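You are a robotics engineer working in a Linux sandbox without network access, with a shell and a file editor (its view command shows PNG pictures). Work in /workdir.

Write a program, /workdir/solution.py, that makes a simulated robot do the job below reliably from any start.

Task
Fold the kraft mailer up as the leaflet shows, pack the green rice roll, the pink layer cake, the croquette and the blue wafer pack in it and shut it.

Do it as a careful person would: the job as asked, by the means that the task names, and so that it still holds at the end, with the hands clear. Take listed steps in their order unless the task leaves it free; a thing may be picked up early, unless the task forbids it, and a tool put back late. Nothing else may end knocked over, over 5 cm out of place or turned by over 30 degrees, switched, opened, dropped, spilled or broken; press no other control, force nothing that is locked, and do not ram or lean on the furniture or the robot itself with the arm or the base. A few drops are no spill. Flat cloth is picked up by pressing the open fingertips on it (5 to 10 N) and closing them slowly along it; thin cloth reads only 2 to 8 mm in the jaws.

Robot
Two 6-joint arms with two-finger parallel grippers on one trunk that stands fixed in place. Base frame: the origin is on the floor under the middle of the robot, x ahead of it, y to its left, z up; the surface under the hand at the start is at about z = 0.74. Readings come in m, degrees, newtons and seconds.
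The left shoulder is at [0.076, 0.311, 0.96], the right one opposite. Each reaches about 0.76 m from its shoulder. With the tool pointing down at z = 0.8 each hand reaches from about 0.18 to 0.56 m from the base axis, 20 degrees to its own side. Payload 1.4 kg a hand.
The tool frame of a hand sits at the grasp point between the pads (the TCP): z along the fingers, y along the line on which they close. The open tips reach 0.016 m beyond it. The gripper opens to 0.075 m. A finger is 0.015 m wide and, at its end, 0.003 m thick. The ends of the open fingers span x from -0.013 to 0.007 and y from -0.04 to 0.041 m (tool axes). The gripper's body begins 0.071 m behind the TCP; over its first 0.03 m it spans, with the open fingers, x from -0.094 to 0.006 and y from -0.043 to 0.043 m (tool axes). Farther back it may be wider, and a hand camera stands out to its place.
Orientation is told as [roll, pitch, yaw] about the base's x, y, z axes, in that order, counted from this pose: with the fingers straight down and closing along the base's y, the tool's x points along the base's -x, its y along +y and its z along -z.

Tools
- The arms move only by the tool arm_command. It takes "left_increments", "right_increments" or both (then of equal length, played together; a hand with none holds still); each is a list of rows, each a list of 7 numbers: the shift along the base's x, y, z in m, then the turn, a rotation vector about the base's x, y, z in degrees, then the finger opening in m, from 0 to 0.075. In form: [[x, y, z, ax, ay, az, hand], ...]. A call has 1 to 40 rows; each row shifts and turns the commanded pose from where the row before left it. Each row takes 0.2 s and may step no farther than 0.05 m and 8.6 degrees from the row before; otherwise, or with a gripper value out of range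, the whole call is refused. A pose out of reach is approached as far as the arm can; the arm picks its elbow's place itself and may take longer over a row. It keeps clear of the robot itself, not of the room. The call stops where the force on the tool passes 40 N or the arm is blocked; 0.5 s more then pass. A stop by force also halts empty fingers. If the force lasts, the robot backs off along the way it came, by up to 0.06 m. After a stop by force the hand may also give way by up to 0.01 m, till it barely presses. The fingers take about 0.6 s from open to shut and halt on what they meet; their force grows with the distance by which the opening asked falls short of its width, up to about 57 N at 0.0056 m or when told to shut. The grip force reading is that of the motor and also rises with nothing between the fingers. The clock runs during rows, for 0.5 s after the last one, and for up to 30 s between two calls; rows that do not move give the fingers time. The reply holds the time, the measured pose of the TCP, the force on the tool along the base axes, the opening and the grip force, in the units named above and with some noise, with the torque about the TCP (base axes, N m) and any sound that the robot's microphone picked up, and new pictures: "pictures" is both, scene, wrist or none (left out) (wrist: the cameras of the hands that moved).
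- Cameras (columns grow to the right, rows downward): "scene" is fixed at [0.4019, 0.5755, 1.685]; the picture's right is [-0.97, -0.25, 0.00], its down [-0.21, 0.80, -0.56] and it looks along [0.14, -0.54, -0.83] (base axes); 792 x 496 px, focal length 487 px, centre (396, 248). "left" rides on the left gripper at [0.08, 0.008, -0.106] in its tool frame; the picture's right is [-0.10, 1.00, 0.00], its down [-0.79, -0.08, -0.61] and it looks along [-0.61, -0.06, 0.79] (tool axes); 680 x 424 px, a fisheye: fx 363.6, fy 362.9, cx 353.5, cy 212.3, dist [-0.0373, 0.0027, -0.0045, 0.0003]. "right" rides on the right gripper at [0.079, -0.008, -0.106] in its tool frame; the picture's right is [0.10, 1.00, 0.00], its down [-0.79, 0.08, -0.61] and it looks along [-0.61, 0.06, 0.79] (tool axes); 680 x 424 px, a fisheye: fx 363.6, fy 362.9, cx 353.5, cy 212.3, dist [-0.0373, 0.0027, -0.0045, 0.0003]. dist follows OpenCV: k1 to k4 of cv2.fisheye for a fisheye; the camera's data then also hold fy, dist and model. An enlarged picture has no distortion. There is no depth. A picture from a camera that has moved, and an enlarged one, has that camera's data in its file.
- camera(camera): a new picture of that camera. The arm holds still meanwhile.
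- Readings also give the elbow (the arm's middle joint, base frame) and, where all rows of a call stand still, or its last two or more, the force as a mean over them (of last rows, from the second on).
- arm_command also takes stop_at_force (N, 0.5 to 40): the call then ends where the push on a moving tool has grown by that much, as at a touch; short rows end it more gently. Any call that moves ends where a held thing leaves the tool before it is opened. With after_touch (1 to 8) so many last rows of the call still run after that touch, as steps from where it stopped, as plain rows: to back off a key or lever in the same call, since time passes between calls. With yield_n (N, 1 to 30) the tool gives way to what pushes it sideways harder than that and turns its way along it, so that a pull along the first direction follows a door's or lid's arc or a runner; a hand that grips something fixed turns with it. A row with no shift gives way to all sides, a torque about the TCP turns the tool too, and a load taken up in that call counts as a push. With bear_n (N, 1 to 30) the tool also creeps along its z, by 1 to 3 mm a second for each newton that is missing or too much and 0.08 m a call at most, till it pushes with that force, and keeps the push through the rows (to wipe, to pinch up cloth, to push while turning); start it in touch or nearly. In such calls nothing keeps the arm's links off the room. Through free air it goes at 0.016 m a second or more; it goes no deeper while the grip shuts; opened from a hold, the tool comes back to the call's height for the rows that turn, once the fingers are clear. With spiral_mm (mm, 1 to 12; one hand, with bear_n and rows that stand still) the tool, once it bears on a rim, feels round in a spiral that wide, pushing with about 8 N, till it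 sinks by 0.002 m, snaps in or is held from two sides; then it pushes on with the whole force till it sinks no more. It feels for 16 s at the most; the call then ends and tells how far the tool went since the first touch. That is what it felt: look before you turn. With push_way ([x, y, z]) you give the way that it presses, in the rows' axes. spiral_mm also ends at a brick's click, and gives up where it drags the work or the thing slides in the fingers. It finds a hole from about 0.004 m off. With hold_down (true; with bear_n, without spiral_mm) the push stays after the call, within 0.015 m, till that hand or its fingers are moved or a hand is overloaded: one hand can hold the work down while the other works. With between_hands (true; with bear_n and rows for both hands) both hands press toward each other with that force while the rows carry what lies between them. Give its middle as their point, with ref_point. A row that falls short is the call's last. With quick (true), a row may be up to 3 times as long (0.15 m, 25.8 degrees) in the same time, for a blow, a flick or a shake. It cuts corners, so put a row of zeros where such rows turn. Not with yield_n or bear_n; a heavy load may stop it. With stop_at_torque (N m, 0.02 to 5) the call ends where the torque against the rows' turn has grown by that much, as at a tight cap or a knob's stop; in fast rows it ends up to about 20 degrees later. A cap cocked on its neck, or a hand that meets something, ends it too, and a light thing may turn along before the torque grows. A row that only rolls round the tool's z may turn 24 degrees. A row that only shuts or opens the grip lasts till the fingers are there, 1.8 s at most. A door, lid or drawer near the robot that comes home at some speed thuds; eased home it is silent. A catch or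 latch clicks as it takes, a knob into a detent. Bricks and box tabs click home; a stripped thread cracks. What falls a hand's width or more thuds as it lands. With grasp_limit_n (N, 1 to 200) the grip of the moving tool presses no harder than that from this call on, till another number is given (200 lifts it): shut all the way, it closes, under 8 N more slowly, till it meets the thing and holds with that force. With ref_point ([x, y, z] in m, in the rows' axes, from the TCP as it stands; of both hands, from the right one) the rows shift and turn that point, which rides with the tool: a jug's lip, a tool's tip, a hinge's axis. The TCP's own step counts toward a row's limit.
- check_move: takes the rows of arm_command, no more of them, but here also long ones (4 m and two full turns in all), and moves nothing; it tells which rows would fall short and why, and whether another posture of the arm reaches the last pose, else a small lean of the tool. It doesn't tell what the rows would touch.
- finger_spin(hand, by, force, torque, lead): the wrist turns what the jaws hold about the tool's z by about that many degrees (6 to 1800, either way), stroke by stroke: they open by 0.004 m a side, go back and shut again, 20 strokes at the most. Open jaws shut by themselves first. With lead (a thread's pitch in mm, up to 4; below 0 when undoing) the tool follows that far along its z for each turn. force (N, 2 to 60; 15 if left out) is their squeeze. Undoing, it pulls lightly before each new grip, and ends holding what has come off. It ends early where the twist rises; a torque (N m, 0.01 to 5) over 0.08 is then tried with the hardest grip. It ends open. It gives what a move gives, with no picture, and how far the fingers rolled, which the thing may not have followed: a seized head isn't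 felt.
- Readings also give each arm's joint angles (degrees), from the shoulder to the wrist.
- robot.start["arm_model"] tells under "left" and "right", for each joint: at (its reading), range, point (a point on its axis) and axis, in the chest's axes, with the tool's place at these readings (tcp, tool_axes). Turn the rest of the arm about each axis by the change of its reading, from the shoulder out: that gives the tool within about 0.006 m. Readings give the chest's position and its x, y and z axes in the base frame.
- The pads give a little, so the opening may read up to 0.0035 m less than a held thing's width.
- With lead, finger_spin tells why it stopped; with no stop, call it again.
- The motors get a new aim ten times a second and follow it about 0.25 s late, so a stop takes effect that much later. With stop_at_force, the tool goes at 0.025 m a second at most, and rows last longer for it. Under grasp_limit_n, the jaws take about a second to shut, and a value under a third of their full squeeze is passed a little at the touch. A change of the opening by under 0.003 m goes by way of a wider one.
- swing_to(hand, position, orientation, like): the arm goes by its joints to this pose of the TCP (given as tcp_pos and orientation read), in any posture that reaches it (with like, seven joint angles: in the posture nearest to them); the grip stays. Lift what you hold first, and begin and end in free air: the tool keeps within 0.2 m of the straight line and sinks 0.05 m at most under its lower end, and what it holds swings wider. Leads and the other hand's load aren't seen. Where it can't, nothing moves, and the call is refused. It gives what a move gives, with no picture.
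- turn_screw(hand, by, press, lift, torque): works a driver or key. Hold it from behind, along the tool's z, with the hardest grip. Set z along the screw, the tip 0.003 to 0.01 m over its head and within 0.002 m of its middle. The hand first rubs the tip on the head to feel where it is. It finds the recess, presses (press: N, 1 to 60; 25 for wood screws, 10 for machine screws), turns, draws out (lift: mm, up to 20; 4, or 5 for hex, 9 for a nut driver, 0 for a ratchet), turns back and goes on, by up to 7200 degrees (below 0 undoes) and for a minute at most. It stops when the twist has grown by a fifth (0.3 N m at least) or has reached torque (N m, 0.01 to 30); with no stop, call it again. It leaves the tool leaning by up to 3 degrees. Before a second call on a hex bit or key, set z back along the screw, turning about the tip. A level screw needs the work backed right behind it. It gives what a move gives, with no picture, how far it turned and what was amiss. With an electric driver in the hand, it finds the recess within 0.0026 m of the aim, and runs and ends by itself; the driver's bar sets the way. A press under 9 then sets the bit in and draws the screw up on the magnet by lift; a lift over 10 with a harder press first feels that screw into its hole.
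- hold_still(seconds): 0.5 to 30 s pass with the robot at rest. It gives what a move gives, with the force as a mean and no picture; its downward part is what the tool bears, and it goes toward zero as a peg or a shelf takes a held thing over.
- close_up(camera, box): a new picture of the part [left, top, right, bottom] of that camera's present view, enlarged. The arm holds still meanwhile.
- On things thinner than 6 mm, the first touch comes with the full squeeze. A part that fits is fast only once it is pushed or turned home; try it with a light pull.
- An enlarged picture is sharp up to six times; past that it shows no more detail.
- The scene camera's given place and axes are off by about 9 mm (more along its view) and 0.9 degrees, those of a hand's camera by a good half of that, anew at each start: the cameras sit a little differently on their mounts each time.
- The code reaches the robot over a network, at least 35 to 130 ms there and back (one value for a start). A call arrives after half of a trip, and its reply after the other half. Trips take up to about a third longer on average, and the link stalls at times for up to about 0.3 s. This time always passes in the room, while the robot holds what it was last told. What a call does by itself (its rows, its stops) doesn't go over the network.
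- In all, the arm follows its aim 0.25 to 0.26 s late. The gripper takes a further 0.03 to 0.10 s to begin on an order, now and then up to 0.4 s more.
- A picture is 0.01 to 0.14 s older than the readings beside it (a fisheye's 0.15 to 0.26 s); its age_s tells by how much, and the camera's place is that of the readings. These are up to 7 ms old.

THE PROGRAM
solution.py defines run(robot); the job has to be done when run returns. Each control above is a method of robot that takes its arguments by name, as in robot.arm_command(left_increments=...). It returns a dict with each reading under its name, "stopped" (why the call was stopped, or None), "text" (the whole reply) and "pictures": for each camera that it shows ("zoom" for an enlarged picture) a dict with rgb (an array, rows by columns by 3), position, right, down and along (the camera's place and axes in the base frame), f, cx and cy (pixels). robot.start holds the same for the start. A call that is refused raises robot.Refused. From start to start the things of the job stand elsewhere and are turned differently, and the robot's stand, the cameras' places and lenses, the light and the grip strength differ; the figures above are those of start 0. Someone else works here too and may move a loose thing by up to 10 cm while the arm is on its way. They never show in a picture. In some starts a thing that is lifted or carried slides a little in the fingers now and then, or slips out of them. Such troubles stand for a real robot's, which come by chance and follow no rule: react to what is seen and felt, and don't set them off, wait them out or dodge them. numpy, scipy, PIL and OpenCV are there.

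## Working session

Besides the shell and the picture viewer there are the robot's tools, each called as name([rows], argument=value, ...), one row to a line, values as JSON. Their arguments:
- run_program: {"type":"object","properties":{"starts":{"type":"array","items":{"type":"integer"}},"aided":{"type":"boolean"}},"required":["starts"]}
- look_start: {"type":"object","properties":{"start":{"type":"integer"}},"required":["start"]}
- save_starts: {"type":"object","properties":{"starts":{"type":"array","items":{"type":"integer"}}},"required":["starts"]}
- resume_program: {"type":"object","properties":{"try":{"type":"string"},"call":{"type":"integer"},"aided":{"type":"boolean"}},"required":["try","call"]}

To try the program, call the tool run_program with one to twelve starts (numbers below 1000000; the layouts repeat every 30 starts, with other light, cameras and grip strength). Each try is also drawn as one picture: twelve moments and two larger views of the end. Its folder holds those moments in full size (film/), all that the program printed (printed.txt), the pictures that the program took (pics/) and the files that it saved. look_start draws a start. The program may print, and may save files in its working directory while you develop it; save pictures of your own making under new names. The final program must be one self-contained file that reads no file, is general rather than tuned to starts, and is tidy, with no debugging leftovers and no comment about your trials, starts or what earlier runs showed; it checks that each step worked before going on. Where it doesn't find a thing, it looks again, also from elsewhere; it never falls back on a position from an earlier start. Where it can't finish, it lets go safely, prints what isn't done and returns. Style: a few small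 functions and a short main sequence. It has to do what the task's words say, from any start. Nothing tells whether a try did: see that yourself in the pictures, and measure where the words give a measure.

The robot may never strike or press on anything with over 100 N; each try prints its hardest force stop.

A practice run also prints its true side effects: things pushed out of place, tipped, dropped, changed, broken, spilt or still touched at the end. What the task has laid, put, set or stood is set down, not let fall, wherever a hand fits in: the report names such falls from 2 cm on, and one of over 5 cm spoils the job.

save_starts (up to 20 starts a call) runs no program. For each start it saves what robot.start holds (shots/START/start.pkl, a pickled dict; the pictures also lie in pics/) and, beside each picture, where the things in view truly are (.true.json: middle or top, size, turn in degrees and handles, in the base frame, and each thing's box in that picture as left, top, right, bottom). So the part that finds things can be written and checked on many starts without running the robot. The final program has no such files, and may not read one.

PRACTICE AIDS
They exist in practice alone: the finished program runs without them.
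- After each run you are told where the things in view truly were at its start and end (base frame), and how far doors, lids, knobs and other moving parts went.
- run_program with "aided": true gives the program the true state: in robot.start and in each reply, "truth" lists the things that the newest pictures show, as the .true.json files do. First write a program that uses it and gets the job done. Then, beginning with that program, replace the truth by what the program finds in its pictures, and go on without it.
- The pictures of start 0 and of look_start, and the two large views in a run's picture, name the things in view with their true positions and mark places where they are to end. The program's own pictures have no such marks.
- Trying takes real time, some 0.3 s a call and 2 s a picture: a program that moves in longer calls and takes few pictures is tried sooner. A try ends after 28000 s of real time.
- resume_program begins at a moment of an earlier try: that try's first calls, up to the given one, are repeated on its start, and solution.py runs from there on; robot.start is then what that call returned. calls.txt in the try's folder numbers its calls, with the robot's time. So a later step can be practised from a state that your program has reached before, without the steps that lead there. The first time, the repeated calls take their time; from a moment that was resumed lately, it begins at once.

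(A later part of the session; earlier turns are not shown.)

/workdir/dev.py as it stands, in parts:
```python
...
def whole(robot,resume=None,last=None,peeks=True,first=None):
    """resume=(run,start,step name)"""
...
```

```bash
cd /workdir; for d in runs/134_*; do echo ${d: -3} $(grep '^push' $d/log.txt | cut -c6- | tr '\n' ';'); done; sed -n '/^== pack/,/^== clear/p' runs/134_start339/log.txt | grep -v "^[0-9]* [lrs][0-9]" | sed 's/np.float64//; s/array//' | cut -c1-150; sed -n '/^== crease_front/,/^== raise_back/p' runs/134_start338/log.txt | cut -c1-150
```

```text
330 19 2;19 4;
331
332 19 0;24 0;28 2;19 4;
333 19 2;19 4;
335 19 2;19 4;
337 19 2;19 4;
338 19 2;19 4;
339 19 2;19 4;
340 19 2;19 4;
341 19 0;24 0;28 2;19 4;
342 19 0;24 2;19 4;
346 19 0;24 0;28 2;19 4;
== pack 257
pick green rice roll 0.06 (([468.5, 396.2, 753.5]), 0, (0.96)) [0.462, 0.4, 0.754] 2.0 lean 0
pick green rice roll 0.026 (([467.6, 396.1, 753.5]), 0, (0.93)) [0.462, 0.4, 0.754] 2.0 lean 0
  ! 273 stopped in row 10 (left hand): the held thing left the tool; the commanded pose is now the 
packed green rice roll None
pick pink layer cake 0.06 (([471.7, 475.1, 753.5]), -8, (0.93)) [0.465, 0.479, 0.754] -7.0 lean 0
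pick pink layer cake 0.026 (([471.3, 475.3, 753.5]), -9, (0.91)) [0.465, 0.479, 0.754] -7.0 lean 0
held pink layer cake 0.0315 (([ 2.6, -2.5,  6.5]), -71, (0.83))
packed pink layer cake (([-45.7,  34.1,  12. ]), -90, (0.81))
pick croquette 0.06 (([ 341.1, -305.4,  753.5]), 75, (0.96)) [0.35, -0.298, 0.754] -104.0 lean 0
pick croquette 0.026 (([ 340.3, -305.7,  753.5]), 75, (0.96)) [0.35, -0.298, 0.754] -104.0 lean 0
held croquette 0.0267 (([ 0.9, -3.4,  6.5]), 90, (0.95))
packed croquette (([23.8, 29.4, 12. ]), 89, (0.9))
pick blue wafer pack 0.06 (([ 420.4, -322.1,  753.5]), 85, (0.88)) [0.429, -0.312, 0.753] -95.0 lean 0
pick blue wafer pack 0.026 (([ 420.2, -322. ,  753.5]), 85, (0.87)) [0.429, -0.312, 0.753] -95.0 lean 0
held blue wafer pack 0.0314 (([-2.3, -3.9,  6.5]), 88, (0.89))
packed blue wafer pack (([ 20.6, -11.5,  12. ]), -87, (0.86))
pick green rice roll 0.06 (([449.4, 348.9, 753.5]), -31, (0.97)) [0.442, 0.356, 0.759] -29.0 lean 0
pick green rice roll 0.026 (([449.8, 349.1, 753.5]), -31, (0.96)) [0.442, 0.356, 0.759] -29.0 lean 0
held green rice roll 0.0299 (([ 4.9, -0.3,  6.5]), -84, (0.69))
packed green rice roll (([-45.6, -11.3,  12. ]), -90, (0.88))
== clear_lanes 414
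== crease_front 58
64 l99 0.90 E(369,-30,172) T-E(2,-1,-0)
table felt -2.1
scoop 16 at -5 0
scoop 15 at -5 0
scoop 16 at -5 1
scoop 15 at -5 0
scoop 0 at -5 1
86 l111 0.98 E(367,-31,173) T-E(4,-0,-1) front 42/42
== raise_back 88
```

```bash
cd /workdir; cp -r src tmp/src_138; cat > solution.py <<'E'
import sys; sys.path.insert(0,'/workdir')
from dev import *
def run(robot): whole(robot,peeks=False)
E
```

```text
(no output)
```

run_program(starts=[347,351,352,353,354,357,358,359,361,364,372,375], aided=true)

```text
start 347: the program ran to its end; ended at 798 s after 546 calls; force stops 0; side effects: none; picture: runs/138_start347/film.png
truly, at the start (base frame, m): kraft mailer middle [0.462, -0.105, 0.741], turned -123.0 degrees; green rice roll middle [0.652, 0.244, 0.754], turned 35.0 degrees; kraft mailer inside top [0.465, -0.107, 0.742], turned -123.0 degrees; pink layer cake middle [0.611, 0.312, 0.754], turned 26.0 degrees; croquette middle [0.503, -0.493, 0.754], turned 1.0 degrees; blue wafer pack middle [0.498, -0.413, 0.753], turned 10.0 degrees; kraft mailer right inner wall middle [0.357, -0.262, 0.741], turned to 0.0 degrees (shut 90.0, open 0.0); kraft mailer right wall top middle [0.375, -0.235, 0.741], turned to 0.0 degrees (shut 90.0, open 0.0); kraft mailer right front ear middle [0.325, -0.153, 0.741], turned to -0.0 degrees (shut 90.0, open 0.0); kraft mailer right outer wall middle [0.394, -0.207, 0.741], turned to -0.0 degrees (shut 90.0, open 0.0); kraft mailer right back ear middle [0.471, -0.249, 0.741], turned to 0.0 degrees (shut 90.0, open 0.0); kraft mailer front wall middle [0.388, -0.056, 0.741], turned to 0.0 degrees (shut 90.0, open 0.0); kraft mailer back wall middle [0.536, -0.154, 0.741], turned to -0.0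 degrees (shut 90.0, open 0.0); kraft mailer right lid wing middle [0.551, -0.292, 0.741], turned to 0.0 degrees (shut 90.0, open 0.0); snack tray middle [0.5, -0.453, 0.745], turned 4.0 degrees; kraft mailer lid middle [0.609, -0.202, 0.741], turned to 0.0 degrees (shut 90.0, open 0.0)
truly, at the end (base frame, m): kraft mailer right wall top middle [0.44, -0.079, 0.803], turned to 90.8 degrees (shut 90.0, open 0.0); kraft mailer left wall top middle [0.444, 0.101, 0.803], turned to 89.2 degrees (shut 90.0, open 0.0); kraft mailer right outer wall middle [0.44, -0.081, 0.772], turned to 89.6 degrees (shut 90.0, open 0.0); kraft mailer right inner wall middle [0.44, -0.076, 0.772], turned to 88.7 degrees (shut 90.0, open 0.0); kraft mailer left outer wall middle [0.444, 0.103, 0.772], turned to 89.6 degrees (shut 90.0, open 0.0); kraft mailer right lid wing middle [0.442, -0.067, 0.778], turned to 103.2 degrees (shut 90.0, open 0.0); kraft mailer left inner wall middle [0.444, 0.098, 0.773], turned to 90.2 degrees (shut 90.0, open 0.0); kraft mailer lid middle [0.444, 0.011, 0.801], turned to 92.5 degrees (shut 90.0, open 0.0); snack tray middle [0.634, 0.276, 0.745], turned 31.0 degrees; kraft mailer front wall middle [0.381, 0.012, 0.772], turned to 85.0 degrees (shut 90.0, open 0.0); snack tray middle [0.5, -0.452, 0.745], turned 4.0 degrees
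truly, parts that move: kraft mailer right inner wall turns from 90 (shut) to 0 (open) degrees: 0 at the start, -0.1 to 103.2 on the way, 88.7 at the end; kraft mailer right wall top turns from 90 (shut) to 0 (open) degrees: 0 at the start, -0.2 to 100.4 on the way, 90.8 at the end; kraft mailer right front ear turns from 90 (shut) to 0 (open) degrees: -0 at the start, -79.8 to 169.3 on the way, 89.5 at the end; kraft mailer right outer wall turns from 90 (shut) to 0 (open) degrees: -0 at the start, -0.1 to 90.4 on the way, 89.6 at the end; kraft mailer right back ear turns from 90 (shut) to 0 (open) degrees: 0 at the start, -6.9 to 172 on the way, 90 at the end; kraft mailer front wall turns from 90 (shut) to 0 (open) degrees: 0 at the start, 0 to 164.4 on the way, 85 at the end; kraft mailer back wall turns from 90 (shut) to 0 (open) degrees: -0 at the start, -0 to 141.4 on the way, 89.6 at the end; kraft mailer right lid wing turns from 90 (shut) to 0 (open) degrees: 0 at the start, -1.9 to 172 on the way, 103.2 at the end
DONE

start 351: the program ran to its end; ended at 807 s after 537 calls; force stops 0; side effects: none; picture: runs/138_start351/film.png
truly, at the start (base frame, m): kraft mailer middle [0.446, 0.03, 0.741], turned -120.0 degrees; green rice roll middle [0.52, 0.483, 0.754], turned 141.0 degrees; kraft mailer inside top [0.45, 0.028, 0.742], turned -120.0 degrees; pink layer cake middle [0.466, 0.424, 0.754], turned 132.0 degrees; croquette middle [0.7, -0.339, 0.754], turned 124.0 degrees; blue wafer pack middle [0.636, -0.387, 0.753], turned 133.0 degrees; kraft mailer left front ear middle [0.428, 0.174, 0.741], turned to -0.0 degrees (shut 90.0, open 0.0); kraft mailer front wall middle [0.369, 0.074, 0.741], turned to 0.0 degrees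 (shut 90.0, open 0.0); kraft mailer left outer wall middle [0.508, 0.137, 0.741], turned to -0.0 degrees (shut 90.0, open 0.0); kraft mailer left wall top middle [0.524, 0.166, 0.741], turned to 0.0 degrees (shut 90.0, open 0.0); kraft mailer left inner wall middle [0.541, 0.194, 0.741], turned to 0.0 degrees (shut 90.0, open 0.0); kraft mailer right front ear middle [0.313, -0.026, 0.741], turned to -0.0 degrees (shut 90.0, open 0.0); kraft mailer left back ear middle [0.579, 0.086, 0.741], turned to 0.0 degrees (shut 90.0, open 0.0); kraft mailer right outer wall middle [0.385, -0.076, 0.741], turned to -0.0 degrees (shut 90.0, open 0.0); kraft mailer back wall middle [0.523, -0.014, 0.741], turned to -0.0 degrees (shut 90.0, open 0.0); snack tray middle [0.493, 0.453, 0.745], turned 137.0 degrees
truly, at the end (base frame, m): kraft mailer right wall top middle [0.437, -0.074, 0.803], turned to 89.0 degrees (shut 90.0, open 0.0); kraft mailer left wall top middle [0.43, 0.105, 0.803], turned to 89.6 degrees (shut 90.0, open 0.0); kraft mailer right outer wall middle [0.437, -0.077, 0.772], turned to 89.6 degrees (shut 90.0, open 0.0); kraft mailer left outer wall middle [0.43, 0.107, 0.772], turned to 89.6 degrees (shut 90.0, open 0.0); kraft mailer right inner wall middle [0.436, -0.071, 0.773], turned to 90.3 degrees (shut 90.0, open 0.0); kraft mailer right lid wing middle [0.436, -0.063, 0.778], turned to 103.2 degrees (shut 90.0, open 0.0); kraft mailer left inner wall middle [0.43, 0.102, 0.773], turned to 89.7 degrees (shut 90.0, open 0.0); kraft mailer lid middle [0.433, 0.015, 0.801], turned to 91.1 degrees (shut 90.0, open 0.0); snack tray middle [0.494, 0.454, 0.745], turned 137.0 degrees; kraft mailer tuck flap middle [0.377, 0.013, 0.771], turned to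 88.4 degrees (shut 90.0, open 0.0); kraft mailer front wall middle [0.373, 0.013, 0.772], turned to 85.0 degrees (shut 90.0, open 0.0); snack tray middle [0.685, -0.363, 0.745], turned 127.0 degrees
truly, parts that move: kraft mailer left front ear turns from 90 (shut) to 0 (open) degrees: -0 at the start, -80.1 to 169.1 on the way, 89.5 at the end; kraft mailer front wall turns from 90 (shut) to 0 (open) degrees: 0 at the start, 0 to 164.3 on the way, 85 at the end; kraft mailer left outer wall turns from 90 (shut) to 0 (open) degrees: -0 at the start, -0.2 to 90.5 on the way, 89.6 at the end; kraft mailer left wall top turns from 90 (shut) to 0 (open) degrees: 0 at the start, -0.1 to 91.5 on the way, 89.6 at the end; kraft mailer left inner wall turns from 90 (shut) to 0 (open) degrees: 0 at the start, -0.1 to 108.2 on the way, 89.7 at the end; kraft mailer right front ear turns from 90 (shut) to 0 (open) degrees: -0 at the start, -80.1 to 168.8 on the way, 89.5 at the end; kraft mailer left back ear turns from 90 (shut) to 0 (open) degrees: 0 at the start, -9.3 to 170.5 on the way, 89.8 at the end; kraft mailer right outer wall turns from 90 (shut) to 0 (open) degrees: -0 at the start, -0.5 to 90.4 on the way, 89.6 at the end
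DONE

start 352: the program ran to its end; ended at 828 s after 560 calls; force stops 0; side effects: none; picture: runs/138_start352/film.png
truly, at the start (base frame, m): kraft mailer middle [0.468, 0.099, 0.741], turned -78.0 degrees; green rice roll middle [0.594, 0.393, 0.754], turned -104.0 degrees; kraft mailer inside top [0.472, 0.1, 0.742], turned -78.0 degrees; pink layer cake middle [0.67, 0.368, 0.754], turned -113.0 degrees; croquette middle [0.533, -0.3, 0.754], turned 156.0 degrees; blue wafer pack middle [0.504, -0.375, 0.753], turned 165.0 degrees; kraft mailer left front ear middle [0.359, 0.195, 0.741], turned to -0.0 degrees (shut 90.0, open 0.0); kraft mailer front wall middle [0.381, 0.082, 0.741], turned to 0.0 degrees (shut 90.0, open 0.0); kraft mailer left outer wall middle [0.444, 0.22, 0.741], turned to -0.0 degrees (shut 90.0, open 0.0); kraft mailer left wall top middle [0.437, 0.253, 0.741], turned to 0.0 degrees (shut 90.0, open 0.0); kraft mailer left inner wall middle [0.43, 0.285, 0.741], turned to 0.0 degrees (shut 90.0, open 0.0); kraft mailer left back ear middle [0.531, 0.23, 0.741], turned to 0.0 degrees (shut 90.0, open 0.0); kraft mailer back wall middle [0.555, 0.117, 0.741], turned to -0.0 degrees (shut 90.0, open 0.0); kraft mailer right front ear middle [0.405, -0.031, 0.741], turned to -0.0 degrees (shut 90.0, open 0.0); kraft mailer right outer wall middle [0.493, -0.021, 0.741], turned to -0.0 degrees (shut 90.0, open 0.0); kraft mailer right wall top middle [0.499, -0.054, 0.741], turned to 0.0 degrees (shut 90.0, open 0.0)
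truly, at the end (base frame, m): kraft mailer left wall top middle [0.444, 0.101, 0.803], turned to 88.3 degrees (shut 90.0, open 0.0); kraft mailer right wall top middle [0.446, -0.079, 0.803], turned to 88.4 degrees (shut 90.0, open 0.0); kraft mailer left outer wall middle [0.444, 0.103, 0.772], turned to 89.6 degrees (shut 90.0, open 0.0); kraft mailer left lid wing middle [0.446, 0.095, 0.778], turned to 89.0 degrees (shut 90.0, open 0.0); kraft mailer left inner wall middle [0.444, 0.098, 0.773], turned to 91.1 degrees (shut 90.0, open 0.0); kraft mailer right outer wall middle [0.446, -0.081, 0.772], turned to 89.6 degrees (shut 90.0, open 0.0); kraft mailer right inner wall middle [0.446, -0.076, 0.773], turned to 90.9 degrees (shut 90.0, open 0.0); kraft mailer right lid wing middle [0.447, -0.067, 0.778], turned to 103.2 degrees (shut 90.0, open 0.0); snack tray middle [0.519, -0.337, 0.745], turned 158.0 degrees; kraft mailer lid middle [0.447, 0.011, 0.801], turned to 92.9 degrees (shut 90.0, open 0.0); kraft mailer front wall middle [0.386, 0.011, 0.772], turned to 89.0 degrees (shut 90.0, open 0.0); kraft mailer tuck flap middle [0.39, 0.011, 0.771], turned to 86.5 degrees (shut 90.0, open 0.0); snack tray middle [0.658, 0.383, 0.745], turned -108.0 degrees
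truly, parts that move: kraft mailer left front ear turns from 90 (shut) to 0 (open) degrees: -0 at the start, -79.7 to 169.7 on the way, 89.5 at the end; kraft mailer front wall turns from 90 (shut) to 0 (open) degrees: 0 at the start, 0 to 164.4 on the way, 89 at the end; kraft mailer left outer wall turns from 90 (shut) to 0 (open) degrees: -0 at the start, -0.1 to 90.4 on the way, 89.6 at the end; kraft mailer left wall top turns from 90 (shut) to 0 (open) degrees: 0 at the start, -0.1 to 89 on the way, 88.3 at the end; kraft mailer left inner wall turns from 90 (shut) to 0 (open) degrees: 0 at the start, -0.1 to 108.4 on the way, 91.1 at the end; kraft mailer left back ear turns from 90 (shut) to 0 (open) degrees: 0 at the start, -9.6 to 172 on the way, 89.5 at the end; kraft mailer back wall turns from 90 (shut) to 0 (open) degrees: -0 at the start, -1 to 142.7 on the way, 89.2 at the end; kraft mailer right front ear turns from 90 (shut) to 0 (open) degrees: -0 at the start, -80.2 to 169.4 on the way, 89.5 at the end
DONE

start 353: the program ran to its end; ended at 844 s after 539 calls; force stops 0; side effects: none; picture: runs/138_start353/film.png
truly, at the start (base frame, m): kraft mailer middle [0.456, -0.045, 0.741], turned -70.0 degrees; green rice roll middle [0.478, 0.355, 0.754], turned 150.0 degrees; kraft mailer inside top [0.459, -0.044, 0.742], turned -70.0 degrees; pink layer cake middle [0.434, 0.289, 0.754], turned 141.0 degrees; croquette middle [0.673, -0.494, 0.754], turned -72.0 degrees; blue wafer pack middle [0.748, -0.465, 0.753], turned -63.0 degrees; snack tray middle [0.456, 0.322, 0.745], turned 146.0 degrees; guava juice bottle middle [0.5, 0.79, 0.794], turned -115.0 degrees; guava juice bottle middle [0.41, 0.87, 0.794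], turned -65.0 degrees; kraft mailer left inner wall middle [0.392, 0.133, 0.741], turned to 0.0 degrees (shut 90.0, open 0.0); mango juice bottle middle [0.5, 0.87, 0.794], turned -90.0 degrees; kraft mailer left wall top middle [0.403, 0.102, 0.741], turned to 0.0 degrees (shut 90.0, open 0.0)
truly, at the end (base frame, m): kraft mailer right wall top middle [0.407, -0.072, 0.803], turned to 89.9 degrees (shut 90.0, open 0.0); kraft mailer left wall top middle [0.444, 0.104, 0.803], turned to 88.1 degrees (shut 90.0, open 0.0); snack tray middle [0.456, 0.321, 0.745], turned 146.0 degrees; kraft mailer right outer wall middle [0.407, -0.074, 0.772], turned to 89.6 degrees (shut 90.0, open 0.0); kraft mailer right inner wall middle [0.408, -0.069, 0.773], turned to 89.5 degrees (shut 90.0, open 0.0); kraft mailer right lid wing middle [0.409, -0.06, 0.778], turned to 103.2 degrees (shut 90.0, open 0.0); kraft mailer left outer wall middle [0.445, 0.106, 0.772], turned to 89.6 degrees (shut 90.0, open 0.0); kraft mailer left inner wall middle [0.443, 0.101, 0.773], turned to 91.2 degrees (shut 90.0, open 0.0); kraft mailer lid middle [0.425, 0.016, 0.801], turned to 90.9 degrees (shut 90.0, open 0.0); kraft mailer front wall middle [0.368, 0.028, 0.772], turned to 89.1 degrees (shut 90.0, open 0.0); kraft mailer back wall middle [0.482, 0.004, 0.772], turned to 91.2 degrees (shut 90.0, open 0.0)
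truly, parts that move: kraft mailer left inner wall turns from 90 (shut) to 0 (open) degrees: 0 at the start, 0 to 108.2 on the way, 91.2 at the end; kraft mailer left wall top turns from 90 (shut) to 0 (open) degrees: 0 at the start, 0 to 99.8 on the way, 88.1 at the end; kraft mailer right front ear turns from 90 (shut) to 0 (open) degrees: -0 at the start, -74.2 to 168.5 on the way, 89.5 at the end; kraft mailer right inner wall turns from 90 (shut) to 0 (open) degrees: 0 at the start, -0.3 to 106.8 on the way, 89.5 at the end; kraft mailer right wall top turns from 90 (shut) to 0 (open) degrees: 0 at the start, -0.2 to 95.8 on the way, 89.9 at the end; kraft mailer right outer wall turns from 90 (shut) to 0 (open) degrees: -0 at the start, -0.4 to 90.4 on the way, 89.6 at the end; kraft mailer front wall turns from 90 (shut) to 0 (open) degrees: 0 at the start, 0 to 164 on the way, 89.1 at the end; kraft mailer left outer wall turns from 90 (shut) to 0 (open) degrees: -0 at the start, -0.4 to 90.5 on the way, 89.6 at the end
DONE

start 354: the program ran to its end; ended at 691 s after 442 calls; force stops 0; side effects: none; picture: runs/138_start354/film.png
truly, at the start (base frame, m): kraft mailer middle [0.45, 0.015, 0.741], turned 172.0 degrees; green rice roll middle [0.46, 0.329, 0.754], turned 14.0 degrees; kraft mailer inside top [0.449, 0.011, 0.742], turned 172.0 degrees; pink layer cake middle [0.446, 0.407, 0.754], turned 5.0 degrees; croquette middle [0.478, -0.501, 0.754], turned 25.0 degrees; blue wafer pack middle [0.44, -0.431, 0.753], turned 34.0 degrees; kraft mailer right front ear middle [0.347, 0.117, 0.741], turned to -0.0 degrees (shut 90.0, open 0.0); kraft mailer right lid wing middle [0.321, -0.148, 0.741], turned to 0.0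 degrees (shut 90.0, open 0.0); kraft mailer right wall top middle [0.295, 0.035, 0.741], turned to 0.0 degrees (shut 90.0, open 0.0); kraft mailer right back ear middle [0.324, -0.057, 0.741], turned to 0.0 degrees (shut 90.0, open 0.0); kraft mailer right inner wall middle [0.263, 0.04, 0.741], turned to 0.0 degrees (shut 90.0, open 0.0); kraft mailer right outer wall middle [0.328, 0.031, 0.741], turned to -0.0 degrees (shut 90.0, open 0.0); kraft mailer lid middle [0.427, -0.16, 0.741], turned to 0.0 degrees (shut 90.0, open 0.0); kraft mailer back wall middle [0.438, -0.073, 0.741], turned to -0.0 degrees (shut 90.0, open 0.0); kraft mailer front wall middle [0.462, 0.103, 0.741], turned to 0.0 degrees (shut 90.0, open 0.0); kraft mailer tuck flap middle [0.416, -0.244, 0.741], turned to -0.0 degrees (shut 90.0, open 0.0)
truly, at the end (base frame, m): kraft mailer left lid wing middle [0.444, 0.116, 0.813], turned to -24.7 degrees (shut 90.0, open 0.0); kraft mailer right wall top middle [0.434, -0.078, 0.803], turned to 90.2 degrees (shut 90.0, open 0.0); kraft mailer left outer wall middle [0.444, 0.103, 0.772], turned to 89.5 degrees (shut 90.0, open 0.0); snack tray middle [0.453, 0.367, 0.745], turned 10.0 degrees; kraft mailer right outer wall middle [0.434, -0.081, 0.772], turned to 89.6 degrees (shut 90.0, open 0.0); kraft mailer right lid wing middle [0.434, -0.067, 0.78], turned to 103.2 degrees (shut 90.0, open 0.0); kraft mailer lid middle [0.44, 0.011, 0.803], turned to 89.6 degrees (shut 90.0, open 0.0); kraft mailer tuck flap middle [0.383, 0.014, 0.775], turned to 89.9 degrees (shut 90.0, open 0.0); kraft mailer front wall middle [0.381, 0.014, 0.772], turned to 88.8 degrees (shut 90.0, open 0.0); snack tray middle [0.459, -0.466, 0.745], turned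 28.0 degrees
truly, parts that move: kraft mailer right front ear turns from 90 (shut) to 0 (open) degrees: -0 at the start, -80.2 to 168.9 on the way, 89.5 at the end; kraft mailer right lid wing turns from 90 (shut) to 0 (open) degrees: 0 at the start, 0 to 172 on the way, 103.2 at the end; kraft mailer right wall top turns from 90 (shut) to 0 (open) degrees: 0 at the start, 0 to 100.9 on the way, 90.2 at the end; kraft mailer right back ear turns from 90 (shut) to 0 (open) degrees: 0 at the start, -7.5 to 172 on the way, 89.5 at the end; kraft mailer right inner wall turns from 90 (shut) to 0 (open) degrees: 0 at the start, 0 to 106.5 on the way, 89.2 at the end; kraft mailer right outer wall turns from 90 (shut) to 0 (open) degrees: -0 at the start, -0 to 90.4 on the way, 89.6 at the end; kraft mailer lid turns from 90 (shut) to 0 (open) degrees: 0 at the start, -3.4 to 89.7 on the way, 89.6 at the end; kraft mailer back wall turns from 90 (shut) to 0 (open) degrees: -0 at the start, -1 to 141.7 on the way, 90.3 at the end
DONE

start 357: the program ran to its end; ended at 738 s after 491 calls; force stops 0; side effects: none; picture: runs/138_start357/film.png
truly, at the start (base frame, m): kraft mailer middle [0.353, -0.127, 0.741], turned -105.0 degrees; green rice roll middle [0.494, 0.23, 0.754], turned 62.0 degrees; kraft mailer inside top [0.357, -0.128, 0.742], turned -105.0 degrees; pink layer cake middle [0.426, 0.273, 0.754], turned 53.0 degrees; croquette middle [0.434, -0.468, 0.754], turned -102.0 degrees; blue wafer pack middle [0.513, -0.481, 0.753], turned -93.0 degrees; kraft mailer left front ear middle [0.299, 0.007, 0.741], turned to -0.0 degrees (shut 90.0, open 0.0); kraft mailer left inner wall middle [0.403, 0.055, 0.741], turned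 to 0.0 degrees (shut 90.0, open 0.0); kraft mailer left wall top middle [0.394, 0.024, 0.741], turned to 0.0 degrees (shut 90.0, open 0.0); kraft mailer left outer wall middle [0.386, -0.008, 0.741], turned to -0.0 degrees (shut 90.0, open 0.0); kraft mailer left back ear middle [0.468, -0.039, 0.741], turned to 0.0 degrees (shut 90.0, open 0.0); kraft mailer front wall middle [0.268, -0.104, 0.741], turned to 0.0 degrees (shut 90.0, open 0.0); snack tray middle [0.46, 0.251, 0.745], turned 58.0 degrees; snack tray middle [0.473, -0.474, 0.745], turned -99.0 degrees; kraft mailer back wall middle [0.439, -0.15, 0.741], turned to -0.0 degrees (shut 90.0, open 0.0); kraft mailer left lid wing middle [0.553, -0.071, 0.741], turned to 0.0 degrees (shut 90.0, open 0.0)
truly, at the end (base frame, m): kraft mailer left wall top middle [0.448, 0.072, 0.803], turned to 90.9 degrees (shut 90.0, open 0.0); snack tray middle [0.459, 0.252, 0.745], turned 58.0 degrees; kraft mailer right wall top middle [0.445, -0.108, 0.803], turned to 89.1 degrees (shut 90.0, open 0.0); kraft mailer left front ear middle [0.413, 0.072, 0.773], turned to 89.5 degrees (shut 90.0, open 0.0); kraft mailer left outer wall middle [0.448, 0.074, 0.772], turned to 89.6 degrees (shut 90.0, open 0.0); kraft mailer left lid wing middle [0.448, 0.066, 0.778], turned to 89.1 degrees (shut 90.0, open 0.0); kraft mailer left inner wall middle [0.448, 0.069, 0.772], turned to 88.4 degrees (shut 90.0, open 0.0); kraft mailer right outer wall middle [0.445, -0.11, 0.772], turned to 89.6 degrees (shut 90.0, open 0.0); kraft mailer right inner wall middle [0.445, -0.105, 0.773], turned to 90.3 degrees (shut 90.0, open 0.0); kraft mailer right lid wing middle [0.445, -0.096, 0.778], turned to 103.2 degrees (shut 90.0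, open 0.0); kraft mailer lid middle [0.447, -0.018, 0.801], turned to 91.3 degrees (shut 90.0, open 0.0); snack tray middle [0.473, -0.474, 0.745], turned -99.0 degrees; kraft mailer tuck flap middle [0.39, -0.017, 0.771], turned to 88.2 degrees (shut 90.0, open 0.0); kraft mailer front wall middle [0.386, -0.017, 0.772], turned to 84.4 degrees (shut 90.0, open 0.0); leaflet middle [0.737, -0.027, 0.873], turned -80.0 degrees
truly, parts that move: kraft mailer left front ear turns from 90 (shut) to 0 (open) degrees: -0 at the start, -80.7 to 169.9 on the way, 89.5 at the end; kraft mailer left inner wall turns from 90 (shut) to 0 (open) degrees: 0 at the start, 0 to 108.1 on the way, 88.4 at the end; kraft mailer left wall top turns from 90 (shut) to 0 (open) degrees: 0 at the start, 0 to 99.1 on the way, 90.9 at the end; kraft mailer left outer wall turns from 90 (shut) to 0 (open) degrees: -0 at the start, -0.1 to 90.5 on the way, 89.6 at the end; kraft mailer left back ear turns from 90 (shut) to 0 (open) degrees: 0 at the start, -8.8 to 172 on the way, 89.6 at the end; kraft mailer front wall turns from 90 (shut) to 0 (open) degrees: 0 at the start, 0 to 164.6 on the way, 84.4 at the end; kraft mailer back wall turns from 90 (shut) to 0 (open) degrees: -0 at the start, -1 to 142.3 on the way, 90.8 at the end; kraft mailer left lid wing turns from 90 (shut) to 0 (open) degrees: 0 at the start, -1.5 to 113.8 on the way, 89.1 at the end
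DONE

start 358: the program ran to its end; ended at 785 s after 509 calls; force stops 1, the hardest at 40 N; side effects: none; picture: runs/138_start358/film.png
truly, at the start (base frame, m): kraft mailer middle [0.443, -0.024, 0.741], turned -30.0 degrees; green rice roll middle [0.447, 0.486, 0.754], turned 92.0 degrees; kraft mailer inside top [0.445, -0.02, 0.742], turned -30.0 degrees; pink layer cake middle [0.367, 0.488, 0.754], turned 83.0 degrees; croquette middle [0.466, -0.275, 0.754], turned -160.0 degrees; blue wafer pack middle [0.497, -0.348, 0.753], turned -151.0 degrees; kraft mailer left front ear middle [0.299, -0.042, 0.741], turned to -0.0 degrees (shut 90.0, open 0.0); kraft mailer front wall middle [0.398, -0.101, 0.741], turned to 0.0 degrees (shut 90.0, open 0.0); snack tray middle [0.407, 0.487, 0.745], turned 88.0 degrees; kraft mailer left outer wall middle [0.336, 0.038, 0.741], turned to -0.0 degrees (shut 90.0, open 0.0); kraft mailer left wall top middle [0.307, 0.054, 0.741], turned to 0.0 degrees (shut 90.0, open 0.0); kraft mailer left inner wall middle [0.279, 0.071, 0.741], turned to 0.0 degrees (shut 90.0, open 0.0); kraft mailer right front ear middle [0.499, -0.157, 0.741], turned to -0.0 degrees (shut 90.0, open 0.0); kraft mailer left back ear middle [0.387, 0.109, 0.741], turned to 0.0 degrees (shut 90.0, open 0.0); kraft mailer back wall middle [0.487, 0.053, 0.741], turned to -0.0 degrees (shut 90.0, open 0.0); kraft mailer right outer wall middle [0.549, -0.086, 0.741], turned to -0.0 degrees (shut 90.0, open 0.0)
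truly, at the end (base frame, m): kraft mailer left wall top middle [0.426, 0.097, 0.803], turned to 90.2 degrees (shut 90.0, open 0.0); kraft mailer right wall top middle [0.401, -0.081, 0.803], turned to 89.0 degrees (shut 90.0, open 0.0); kraft mailer left front ear middle [0.391, 0.102, 0.773], turned to 89.5 degrees (shut 90.0, open 0.0); kraft mailer left outer wall middle [0.427, 0.099, 0.772], turned to 89.6 degrees (shut 90.0, open 0.0); kraft mailer right outer wall middle [0.401, -0.083, 0.772], turned to 89.6 degrees (shut 90.0, open 0.0); kraft mailer left inner wall middle [0.426, 0.094, 0.773], turned to 89.1 degrees (shut 90.0, open 0.0); snack tray middle [0.48, -0.31, 0.745], turned -157.0 degrees; kraft mailer right inner wall middle [0.401, -0.078, 0.773], turned to 90.3 degrees (shut 90.0, open 0.0); kraft mailer right lid wing middle [0.402, -0.069, 0.778], turned to 103.2 degrees (shut 90.0, open 0.0); kraft mailer lid middle [0.414, 0.008, 0.801], turned to 91.0 degrees (shut 90.0, open 0.0); kraft mailer front wall middle [0.353, 0.017, 0.771], turned to 84.3 degrees (shut 90.0, open 0.0); kraft mailer tuck flap middle [0.358, 0.016, 0.771], turned to 88.6 degrees (shut 90.0, open 0.0); snack tray middle [0.408, 0.487, 0.745], turned 88.0 degrees
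truly, parts that move: kraft mailer left front ear turns from 90 (shut) to 0 (open) degrees: -0 at the start, -79.2 to 169.7 on the way, 89.5 at the end; kraft mailer front wall turns from 90 (shut) to 0 (open) degrees: 0 at the start, 0 to 164.9 on the way, 84.3 at the end; kraft mailer left outer wall turns from 90 (shut) to 0 (open) degrees: -0 at the start, -0 to 90.4 on the way, 89.6 at the end; kraft mailer left wall top turns from 90 (shut) to 0 (open) degrees: 0 at the start, -0.1 to 98.1 on the way, 90.2 at the end; kraft mailer left inner wall turns from 90 (shut) to 0 (open) degrees: 0 at the start, -0.1 to 106.9 on the way, 89.1 at the end; kraft mailer right front ear turns from 90 (shut) to 0 (open) degrees: -0 at the start, -81.6 to 168.7 on the way, 89.6 at the end; kraft mailer left back ear turns from 90 (shut) to 0 (open) degrees: 0 at the start, -9.8 to 172 on the way, 89.6 at the end; kraft mailer back wall turns from 90 (shut) to 0 (open) degrees: -0 at the start, -0 to 142.9 on the way, 91.1 at the end
DONE

start 359: the program ran to its end; ended at 817 s after 546 calls; force stops 0; side effects: none; picture: runs/138_start359/film.png
truly, at the start (base frame, m): kraft mailer middle [0.375, -0.038, 0.741], turned -103.0 degrees; green rice roll middle [0.408, 0.37, 0.754], turned 106.0 degrees; kraft mailer inside top [0.379, -0.039, 0.742], turned -103.0 degrees; pink layer cake middle [0.33, 0.353, 0.754], turned 97.0 degrees; croquette middle [0.596, -0.406, 0.754], turned -125.0 degrees; blue wafer pack middle [0.664, -0.449, 0.753], turned -116.0 degrees; kraft mailer right wall top middle [0.34, -0.191, 0.741], turned to 0.0 degrees (shut 90.0, open 0.0); kraft mailer right inner wall middle [0.333, -0.223, 0.741], turned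 to 0.0 degrees (shut 90.0, open 0.0); kraft mailer right outer wall middle [0.348, -0.158, 0.741], turned to -0.0 degrees (shut 90.0, open 0.0); kraft mailer right back ear middle [0.435, -0.17, 0.741], turned to 0.0 degrees (shut 90.0, open 0.0); kraft mailer right front ear middle [0.264, -0.131, 0.741], turned to -0.0 degrees (shut 90.0, open 0.0); kraft mailer left front ear middle [0.315, 0.093, 0.741], turned to -0.0 degrees (shut 90.0, open 0.0); kraft mailer front wall middle [0.289, -0.019, 0.741], turned to 0.0 degrees (shut 90.0, open 0.0); kraft mailer left outer wall middle [0.402, 0.082, 0.741], turned to -0.0 degrees (shut 90.0, open 0.0); kraft mailer left wall top middle [0.41, 0.114, 0.741], turned to 0.0 degrees (shut 90.0, open 0.0); kraft mailer right lid wing middle [0.525, -0.182, 0.741], turned to 0.0 degrees (shut 90.0, open 0.0)
truly, at the end (base frame, m): kraft mailer right wall top middle [0.457, -0.078, 0.803], turned to 90.0 degrees (shut 90.0, open 0.0); kraft mailer left wall top middle [0.461, 0.102, 0.803], turned to 89.5 degrees (shut 90.0, open 0.0); kraft mailer right outer wall middle [0.457, -0.08, 0.772], turned to 89.6 degrees (shut 90.0, open 0.0); kraft mailer left outer wall middle [0.461, 0.104, 0.772], turned to 89.6 degrees (shut 90.0, open 0.0); snack tray middle [0.369, 0.361, 0.745], turned 102.0 degrees; kraft mailer left lid wing middle [0.461, 0.096, 0.778], turned to 89.1 degrees (shut 90.0, open 0.0); kraft mailer right inner wall middle [0.457, -0.075, 0.773], turned to 89.3 degrees (shut 90.0, open 0.0); kraft mailer left inner wall middle [0.461, 0.099, 0.773], turned to 89.9 degrees (shut 90.0, open 0.0); kraft mailer right lid wing middle [0.457, -0.066, 0.778], turned to 103.2 degrees (shut 90.0, open 0.0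); kraft mailer lid middle [0.459, 0.012, 0.801], turned to 91.5 degrees (shut 90.0, open 0.0); kraft mailer front wall middle [0.4, 0.013, 0.772], turned to 88.9 degrees (shut 90.0, open 0.0); snack tray middle [0.645, -0.426, 0.745], turned -121.0 degrees
truly, parts that move: kraft mailer right wall top turns from 90 (shut) to 0 (open) degrees: 0 at the start, -0.1 to 102.2 on the way, 90 at the end; kraft mailer right inner wall turns from 90 (shut) to 0 (open) degrees: 0 at the start, -0.1 to 107.3 on the way, 89.3 at the end; kraft mailer right outer wall turns from 90 (shut) to 0 (open) degrees: -0 at the start, -0 to 90.4 on the way, 89.6 at the end; kraft mailer right back ear turns from 90 (shut) to 0 (open) degrees: 0 at the start, -9.4 to 172 on the way, 89.8 at the end; kraft mailer right front ear turns from 90 (shut) to 0 (open) degrees: -0 at the start, -80.8 to 168.8 on the way, 89.7 at the end; kraft mailer left front ear turns from 90 (shut) to 0 (open) degrees: -0 at the start, -80.8 to 169.9 on the way, 89.7 at the end; kraft mailer front wall turns from 90 (shut) to 0 (open) degrees: 0 at the start, 0 to 164.6 on the way, 88.9 at the end; kraft mailer left outer wall turns from 90 (shut) to 0 (open) degrees: -0 at the start, -0.3 to 90.5 on the way, 89.6 at the end
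DONE

start 361: the program ran to its end; ended at 799 s after 508 calls; force stops 0; side effects: none; picture: runs/138_start361/film.png
truly, at the start (base frame, m): kraft mailer middle [0.5, -0.096, 0.741], turned 49.0 degrees; green rice roll middle [0.456, 0.337, 0.754], turned 56.0 degrees; kraft mailer inside top [0.497, -0.093, 0.742], turned 49.0 degrees; pink layer cake middle [0.393, 0.386, 0.754], turned 47.0 degrees; croquette middle [0.48, -0.408, 0.754], turned -115.0 degrees; blue wafer pack middle [0.555, -0.438, 0.753], turned -106.0 degrees; snack tray middle [0.425, 0.361, 0.745], turned 52.0 degrees; snack tray middle [0.518, -0.423, 0.745], turned -112.0 degrees; kraft mailer left inner wall middle [0.375, -0.238, 0.741], turned to 0.0 degrees (shut 90.0, open 0.0); kraft mailer left wall top middle [0.397, -0.213, 0.741], turned to 0.0 degrees (shut 90.0, open 0.0); guava juice bottle middle [0.45, 0.79, 0.794], turned -115.0 degrees; kraft mailer left outer wall middle [0.419, -0.188, 0.741], turned to -0.0 degrees (shut 90.0, open 0.0); kraft mailer left front ear middle [0.49, -0.24, 0.741], turned to -0.0 degrees (shut 90.0, open 0.0); kraft mailer tuck flap middle [0.304, 0.077, 0.741], turned to -0.0 degrees (shut 90.0, open 0.0)
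truly, at the end (base frame, m): kraft mailer right wall top middle [0.425, -0.082, 0.803], turned to 88.2 degrees (shut 90.0, open 0.0); kraft mailer left wall top middle [0.428, 0.097, 0.803], turned to 88.0 degrees (shut 90.0, open 0.0); snack tray middle [0.426, 0.36, 0.745], turned 52.0 degrees; kraft mailer right outer wall middle [0.425, -0.085, 0.772], turned to 89.6 degrees (shut 90.0, open 0.0); kraft mailer left front ear middle [0.393, 0.098, 0.773], turned to 89.5 degrees (shut 90.0, open 0.0); kraft mailer left outer wall middle [0.428, 0.099, 0.772], turned to 89.6 degrees (shut 90.0, open 0.0); kraft mailer left lid wing middle [0.428, 0.091, 0.778], turned to 89.1 degrees (shut 90.0, open 0.0); kraft mailer right inner wall middle [0.425, -0.08, 0.773], turned to 91.1 degrees (shut 90.0, open 0.0); kraft mailer left inner wall middle [0.428, 0.094, 0.773], turned to 91.3 degrees (shut 90.0, open 0.0); kraft mailer right lid wing middle [0.425, -0.071, 0.778], turned to 103.2 degrees (shut 90.0, open 0.0); kraft mailer lid middle [0.427, 0.007, 0.801], turned to 91.5 degrees (shut 90.0, open 0.0); snack tray middle [0.518, -0.423, 0.745], turned -112.0 degrees; kraft mailer front wall middle [0.366, 0.008, 0.771], turned to 84.2 degrees (shut 90.0, open 0.0)
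truly, parts that move: kraft mailer left inner wall turns from 90 (shut) to 0 (open) degrees: 0 at the start, -0.1 to 107 on the way, 91.3 at the end; kraft mailer left wall top turns from 90 (shut) to 0 (open) degrees: 0 at the start, -0.1 to 100.1 on the way, 88 at the end; kraft mailer left outer wall turns from 90 (shut) to 0 (open) degrees: -0 at the start, -0 to 90.4 on the way, 89.6 at the end; kraft mailer left front ear turns from 90 (shut) to 0 (open) degrees: -0 at the start, -79.8 to 168.5 on the way, 89.5 at the end; kraft mailer tuck flap turns from 90 (shut) to 0 (open) degrees: -0 at the start, -0 to 118.4 on the way, 87.9 at the end; kraft mailer left back ear turns from 90 (shut) to 0 (open) degrees: 0 at the start, -7.7 to 172 on the way, 89.6 at the end; kraft mailer right lid wing turns from 90 (shut) to 0 (open) degrees: 0 at the start, -1.5 to 172 on the way, 103.2 at the end; kraft mailer front wall turns from 90 (shut) to 0 (open) degrees: 0 at the start, 0 to 164.6 on the way, 84.2 at the end
DONE

start 364: the program ran to its end; ended at 747 s after 467 calls; force stops 0; side effects: none; picture: runs/138_start364/film.png
truly, at the start (base frame, m): kraft mailer middle [0.509, -0.027, 0.741], turned 101.0 degrees; green rice roll middle [0.351, 0.265, 0.754], turned -37.0 degrees; kraft mailer inside top [0.505, -0.028, 0.742], turned 101.0 degrees; pink layer cake middle [0.403, 0.326, 0.754], turned -46.0 degrees; croquette middle [0.375, -0.527, 0.754], turned -72.0 degrees; blue wafer pack middle [0.45, -0.499, 0.753], turned -63.0 degrees; snack tray middle [0.412, -0.513, 0.745], turned -69.0 degrees; snack tray middle [0.377, 0.296, 0.745], turned -41.0 degrees; guava juice bottle middle [0.4, 0.74, 0.794], turned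 -115.0 degrees; kraft mailer right inner wall middle [0.472, 0.159, 0.741], turned to 0.0 degrees (shut 90.0, open 0.0); guava juice bottle middle [0.31, 0.82, 0.794], turned -65.0 degrees; kraft mailer right wall top middle [0.479, 0.126, 0.741], turned to 0.0 degrees (shut 90.0, open 0.0); mango juice bottle middle [0.4, 0.82, 0.794], turned -90.0 degrees
truly, at the end (base frame, m): kraft mailer left wall top middle [0.427, 0.097, 0.803], turned to 91.2 degrees (shut 90.0, open 0.0); snack tray middle [0.377, 0.296, 0.745], turned -41.0 degrees; kraft mailer right wall top middle [0.439, -0.082, 0.803], turned to 89.2 degrees (shut 90.0, open 0.0); kraft mailer left outer wall middle [0.426, 0.099, 0.772], turned to 89.6 degrees (shut 90.0, open 0.0); kraft mailer right outer wall middle [0.439, -0.084, 0.772], turned to 89.6 degrees (shut 90.0, open 0.0); kraft mailer left lid wing middle [0.427, 0.091, 0.778], turned to 89.1 degrees (shut 90.0, open 0.0); kraft mailer left inner wall middle [0.427, 0.094, 0.772], turned to 88.2 degrees (shut 90.0, open 0.0); kraft mailer right inner wall middle [0.439, -0.079, 0.773], turned to 90.6 degrees (shut 90.0, open 0.0); kraft mailer lid middle [0.433, 0.008, 0.801], turned to 91.3 degrees (shut 90.0, open 0.0); kraft mailer front wall middle [0.372, 0.003, 0.772], turned to 84.4 degrees (shut 90.0, open 0.0); kraft mailer tuck flap middle [0.377, 0.004, 0.771], turned to 88.2 degrees (shut 90.0, open 0.0); snack tray middle [0.412, -0.513, 0.745], turned -69.0 degrees; leaflet middle [0.768, -0.078, 0.873], turned -92.0 degrees
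truly, parts that move: kraft mailer right inner wall turns from 90 (shut) to 0 (open) degrees: 0 at the start, -0.1 to 107.6 on the way, 90.6 at the end; kraft mailer right wall top turns from 90 (shut) to 0 (open) degrees: 0 at the start, -0.1 to 91.4 on the way, 89.2 at the end; kraft mailer left lid wing turns from 90 (shut) to 0 (open) degrees: 0 at the start, -4.8 to 102.6 on the way, 89.1 at the end; kraft mailer left back ear turns from 90 (shut) to 0 (open) degrees: 0 at the start, -10.5 to 172 on the way, 89.5 at the end; kraft mailer left inner wall turns from 90 (shut) to 0 (open) degrees: 0 at the start, 0 to 107.4 on the way, 88.2 at the end; kraft mailer left wall top turns from 90 (shut) to 0 (open) degrees: 0 at the start, 0 to 100 on the way, 91.2 at the end; kraft mailer left outer wall turns from 90 (shut) to 0 (open) degrees: -0 at the start, -0 to 90.5 on the way, 89.6 at the end; kraft mailer right back ear turns from 90 (shut) to 0 (open) degrees: 0 at the start, -10.5 to 172 on the way, 89.6 at the end
DONE

start 372: the program ran to its end; ended at 746 s after 493 calls; force stops 0; side effects: none; picture: runs/138_start372/film.png
truly, at the start (base frame, m): kraft mailer middle [0.442, 0.103, 0.741], turned 48.0 degrees; green rice roll middle [0.356, 0.463, 0.754], turned 2.0 degrees; kraft mailer inside top [0.439, 0.106, 0.742], turned 48.0 degrees; pink layer cake middle [0.358, 0.543, 0.754], turned -7.0 degrees; croquette middle [0.584, -0.351, 0.754], turned 115.0 degrees; blue wafer pack middle [0.513, -0.389, 0.753], turned 124.0 degrees; kraft mailer right lid wing middle [0.38, 0.302, 0.741], turned to 0.0 degrees (shut 90.0, open 0.0); kraft mailer lid middle [0.31, 0.221, 0.741], turned to -0.0 degrees (shut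 90.0, open 0.0); kraft mailer right back ear middle [0.454, 0.248, 0.741], turned to 0.0 degrees (shut 90.0, open 0.0); kraft mailer back wall middle [0.376, 0.163, 0.741], turned to -0.0 degrees (shut 90.0, open 0.0); kraft mailer tuck flap middle [0.247, 0.278, 0.741], turned to -0.0 degrees (shut 90.0, open 0.0); kraft mailer right outer wall middle [0.524, 0.195, 0.741], turned to -0.0 degrees (shut 90.0, open 0.0); kraft mailer right wall top middle [0.546, 0.22, 0.741], turned to 0.0 degrees (shut 90.0, open 0.0); kraft mailer left lid wing middle [0.238, 0.143, 0.741], turned to 0.0 degrees (shut 90.0, open 0.0); kraft mailer right inner wall middle [0.568, 0.245, 0.741], turned to 0.0 degrees (shut 90.0, open 0.0); kraft mailer left back ear middle [0.3, 0.076, 0.741], turned to 0.0 degrees (shut 90.0, open 0.0)
truly, at the end (base frame, m): kraft mailer right wall top middle [0.447, -0.087, 0.803], turned to 88.7 degrees (shut 90.0, open 0.0); kraft mailer left wall top middle [0.469, 0.091, 0.803], turned to 89.3 degrees (shut 90.0, open 0.0); kraft mailer left front ear middle [0.434, 0.095, 0.773], turned to 89.7 degrees (shut 90.0, open 0.0); kraft mailer right outer wall middle [0.446, -0.09, 0.772], turned to 89.6 degrees (shut 90.0, open 0.0); kraft mailer left outer wall middle [0.469, 0.093, 0.772], turned to 89.6 degrees (shut 90.0, open 0.0); kraft mailer left lid wing middle [0.468, 0.085, 0.778], turned to 89.1 degrees (shut 90.0, open 0.0); kraft mailer right inner wall middle [0.447, -0.084, 0.773], turned to 90.6 degrees (shut 90.0, open 0.0); kraft mailer left inner wall middle [0.469, 0.088, 0.773], turned to 90.0 degrees (shut 90.0, open 0.0); kraft mailer right lid wing middle [0.448, -0.076, 0.778], turned to 103.2 degrees (shut 90.0,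 open 0.0); kraft mailer right front ear middle [0.412, -0.083, 0.773], turned to 89.5 degrees (shut 90.0, open 0.0); snack tray middle [0.55, -0.369, 0.745], turned 118.0 degrees; kraft mailer lid middle [0.458, 0.002, 0.801], turned to 91.1 degrees (shut 90.0, open 0.0); kraft mailer front wall middle [0.397, 0.009, 0.771], turned to 84.2 degrees (shut 90.0, open 0.0); kraft mailer tuck flap middle [0.402, 0.009, 0.771], turned to 88.4 degrees (shut 90.0, open 0.0); kraft mailer back wall middle [0.515, -0.005, 0.772], turned to 91.0 degrees (shut 90.0, open 0.0); snack tray middle [0.357, 0.503, 0.745], turned -2.0 degrees
truly, parts that move: kraft mailer right lid wing turns from 90 (shut) to 0 (open) degrees: 0 at the start, -1.5 to 172 on the way, 103.2 at the end; kraft mailer lid turns from 90 (shut) to 0 (open) degrees: -0 at the start, -2.5 to 91.1 on the way, 91.1 at the end; kraft mailer right back ear turns from 90 (shut) to 0 (open) degrees: 0 at the start, -8 to 172 on the way, 89.5 at the end; kraft mailer back wall turns from 90 (shut) to 0 (open) degrees: -0 at the start, -0.9 to 141.9 on the way, 91 at the end; kraft mailer tuck flap turns from 90 (shut) to 0 (open) degrees: -0 at the start, -0 to 117.2 on the way, 88.4 at the end; kraft mailer right outer wall turns from 90 (shut) to 0 (open) degrees: -0 at the start, -0 to 90.5 on the way, 89.6 at the end; kraft mailer right wall top turns from 90 (shut) to 0 (open) degrees: 0 at the start, 0 to 99.1 on the way, 88.7 at the end; kraft mailer left lid wing turns from 90 (shut) to 0 (open) degrees: 0 at the start, -1.9 to 99.4 on the way, 89.1 at the end
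DONE

start 375: the program ran to its end; ended at 745 s after 468 calls; force stops 0; side effects: none; picture: runs/138_start375/film.png
truly, at the start (base frame, m): kraft mailer middle [0.432, 0.083, 0.741], turned -72.0 degrees; green rice roll middle [0.443, 0.393, 0.754], turned -84.0 degrees; kraft mailer inside top [0.436, 0.085, 0.742], turned -72.0 degrees; pink layer cake middle [0.523, 0.396, 0.754], turned -93.0 degrees; croquette middle [0.41, -0.343, 0.754], turned 159.0 degrees; blue wafer pack middle [0.385, -0.419, 0.753], turned 168.0 degrees; kraft mailer left front ear middle [0.313, 0.166, 0.741], turned to -0.0 degrees (shut 90.0, open 0.0); kraft mailer front wall middle [0.348, 0.056, 0.741], turned to 0.0 degrees (shut 90.0, open 0.0); kraft mailer right front ear middle [0.384, -0.053, 0.741], turned to -0.0 degrees (shut 90.0, open 0.0); kraft mailer left outer wall middle [0.394, 0.2, 0.741], turned to -0.0 degrees (shut 90.0, open 0.0); kraft mailer left wall top middle [0.384, 0.232, 0.741], turned to 0.0 degrees (shut 90.0, open 0.0); kraft mailer left inner wall middle [0.374, 0.263, 0.741], turned to 0.0 degrees (shut 90.0, open 0.0); kraft mailer right wall top middle [0.48, -0.065, 0.741], turned to 0.0 degrees (shut 90.0, open 0.0); kraft mailer right inner wall middle [0.49, -0.096, 0.741], turned to 0.0 degrees (shut 90.0, open 0.0); kraft mailer right outer wall middle [0.47, -0.033, 0.741], turned to -0.0 degrees (shut 90.0, open 0.0); kraft mailer left back ear middle [0.48, 0.22, 0.741], turned to 0.0 degrees (shut 90.0, open 0.0)
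truly, at the end (base frame, m): kraft mailer right wall top middle [0.453, -0.081, 0.803], turned to 87.0 degrees (shut 90.0, open 0.0); kraft mailer left wall top middle [0.448, 0.099, 0.803], turned to 88.5 degrees (shut 90.0, open 0.0); kraft mailer right outer wall middle [0.453, -0.083, 0.772], turned to 89.6 degrees (shut 90.0, open 0.0); kraft mailer left outer wall middle [0.448, 0.101, 0.772], turned to 89.6 degrees (shut 90.0, open 0.0); kraft mailer right inner wall middle [0.453, -0.078, 0.773], turned to 92.3 degrees (shut 90.0, open 0.0); kraft mailer left lid wing middle [0.447, 0.093, 0.778], turned to 89.1 degrees (shut 90.0, open 0.0); kraft mailer left inner wall middle [0.448, 0.096, 0.773], turned to 90.8 degrees (shut 90.0, open 0.0); snack tray middle [0.398, -0.381, 0.745], turned 162.0 degrees; snack tray middle [0.482, 0.395, 0.745], turned -88.0 degrees; kraft mailer lid middle [0.45, 0.009, 0.801], turned to 91.0 degrees (shut 90.0, open 0.0); kraft mailer front wall middle [0.391, 0.007, 0.772], turned to 87.6 degrees (shut 90.0, open 0.0); kraft mailer tuck flap middle [0.394, 0.007, 0.771], turned to 88.6 degrees (shut 90.0, open 0.0)
truly, parts that move: kraft mailer left front ear turns from 90 (shut) to 0 (open) degrees: -0 at the start, -80.4 to 169.2 on the way, 89.5 at the end; kraft mailer front wall turns from 90 (shut) to 0 (open) degrees: 0 at the start, 0 to 164.4 on the way, 87.6 at the end; kraft mailer right front ear turns from 90 (shut) to 0 (open) degrees: -0 at the start, -80.4 to 169.5 on the way, 89.5 at the end; kraft mailer left outer wall turns from 90 (shut) to 0 (open) degrees: -0 at the start, -0 to 90.4 on the way, 89.6 at the end; kraft mailer left wall top turns from 90 (shut) to 0 (open) degrees: 0 at the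 start, -0.2 to 89.1 on the way, 88.5 at the end; kraft mailer left inner wall turns from 90 (shut) to 0 (open) degrees: 0 at the start, -0.1 to 106.9 on the way, 90.8 at the end; kraft mailer right wall top turns from 90 (shut) to 0 (open) degrees: 0 at the start, -0.1 to 93 on the way, 87 at the end; kraft mailer right inner wall turns from 90 (shut) to 0 (open) degrees: 0 at the start, 0 to 108.3 on the way, 92.3 at the end
DONE
```

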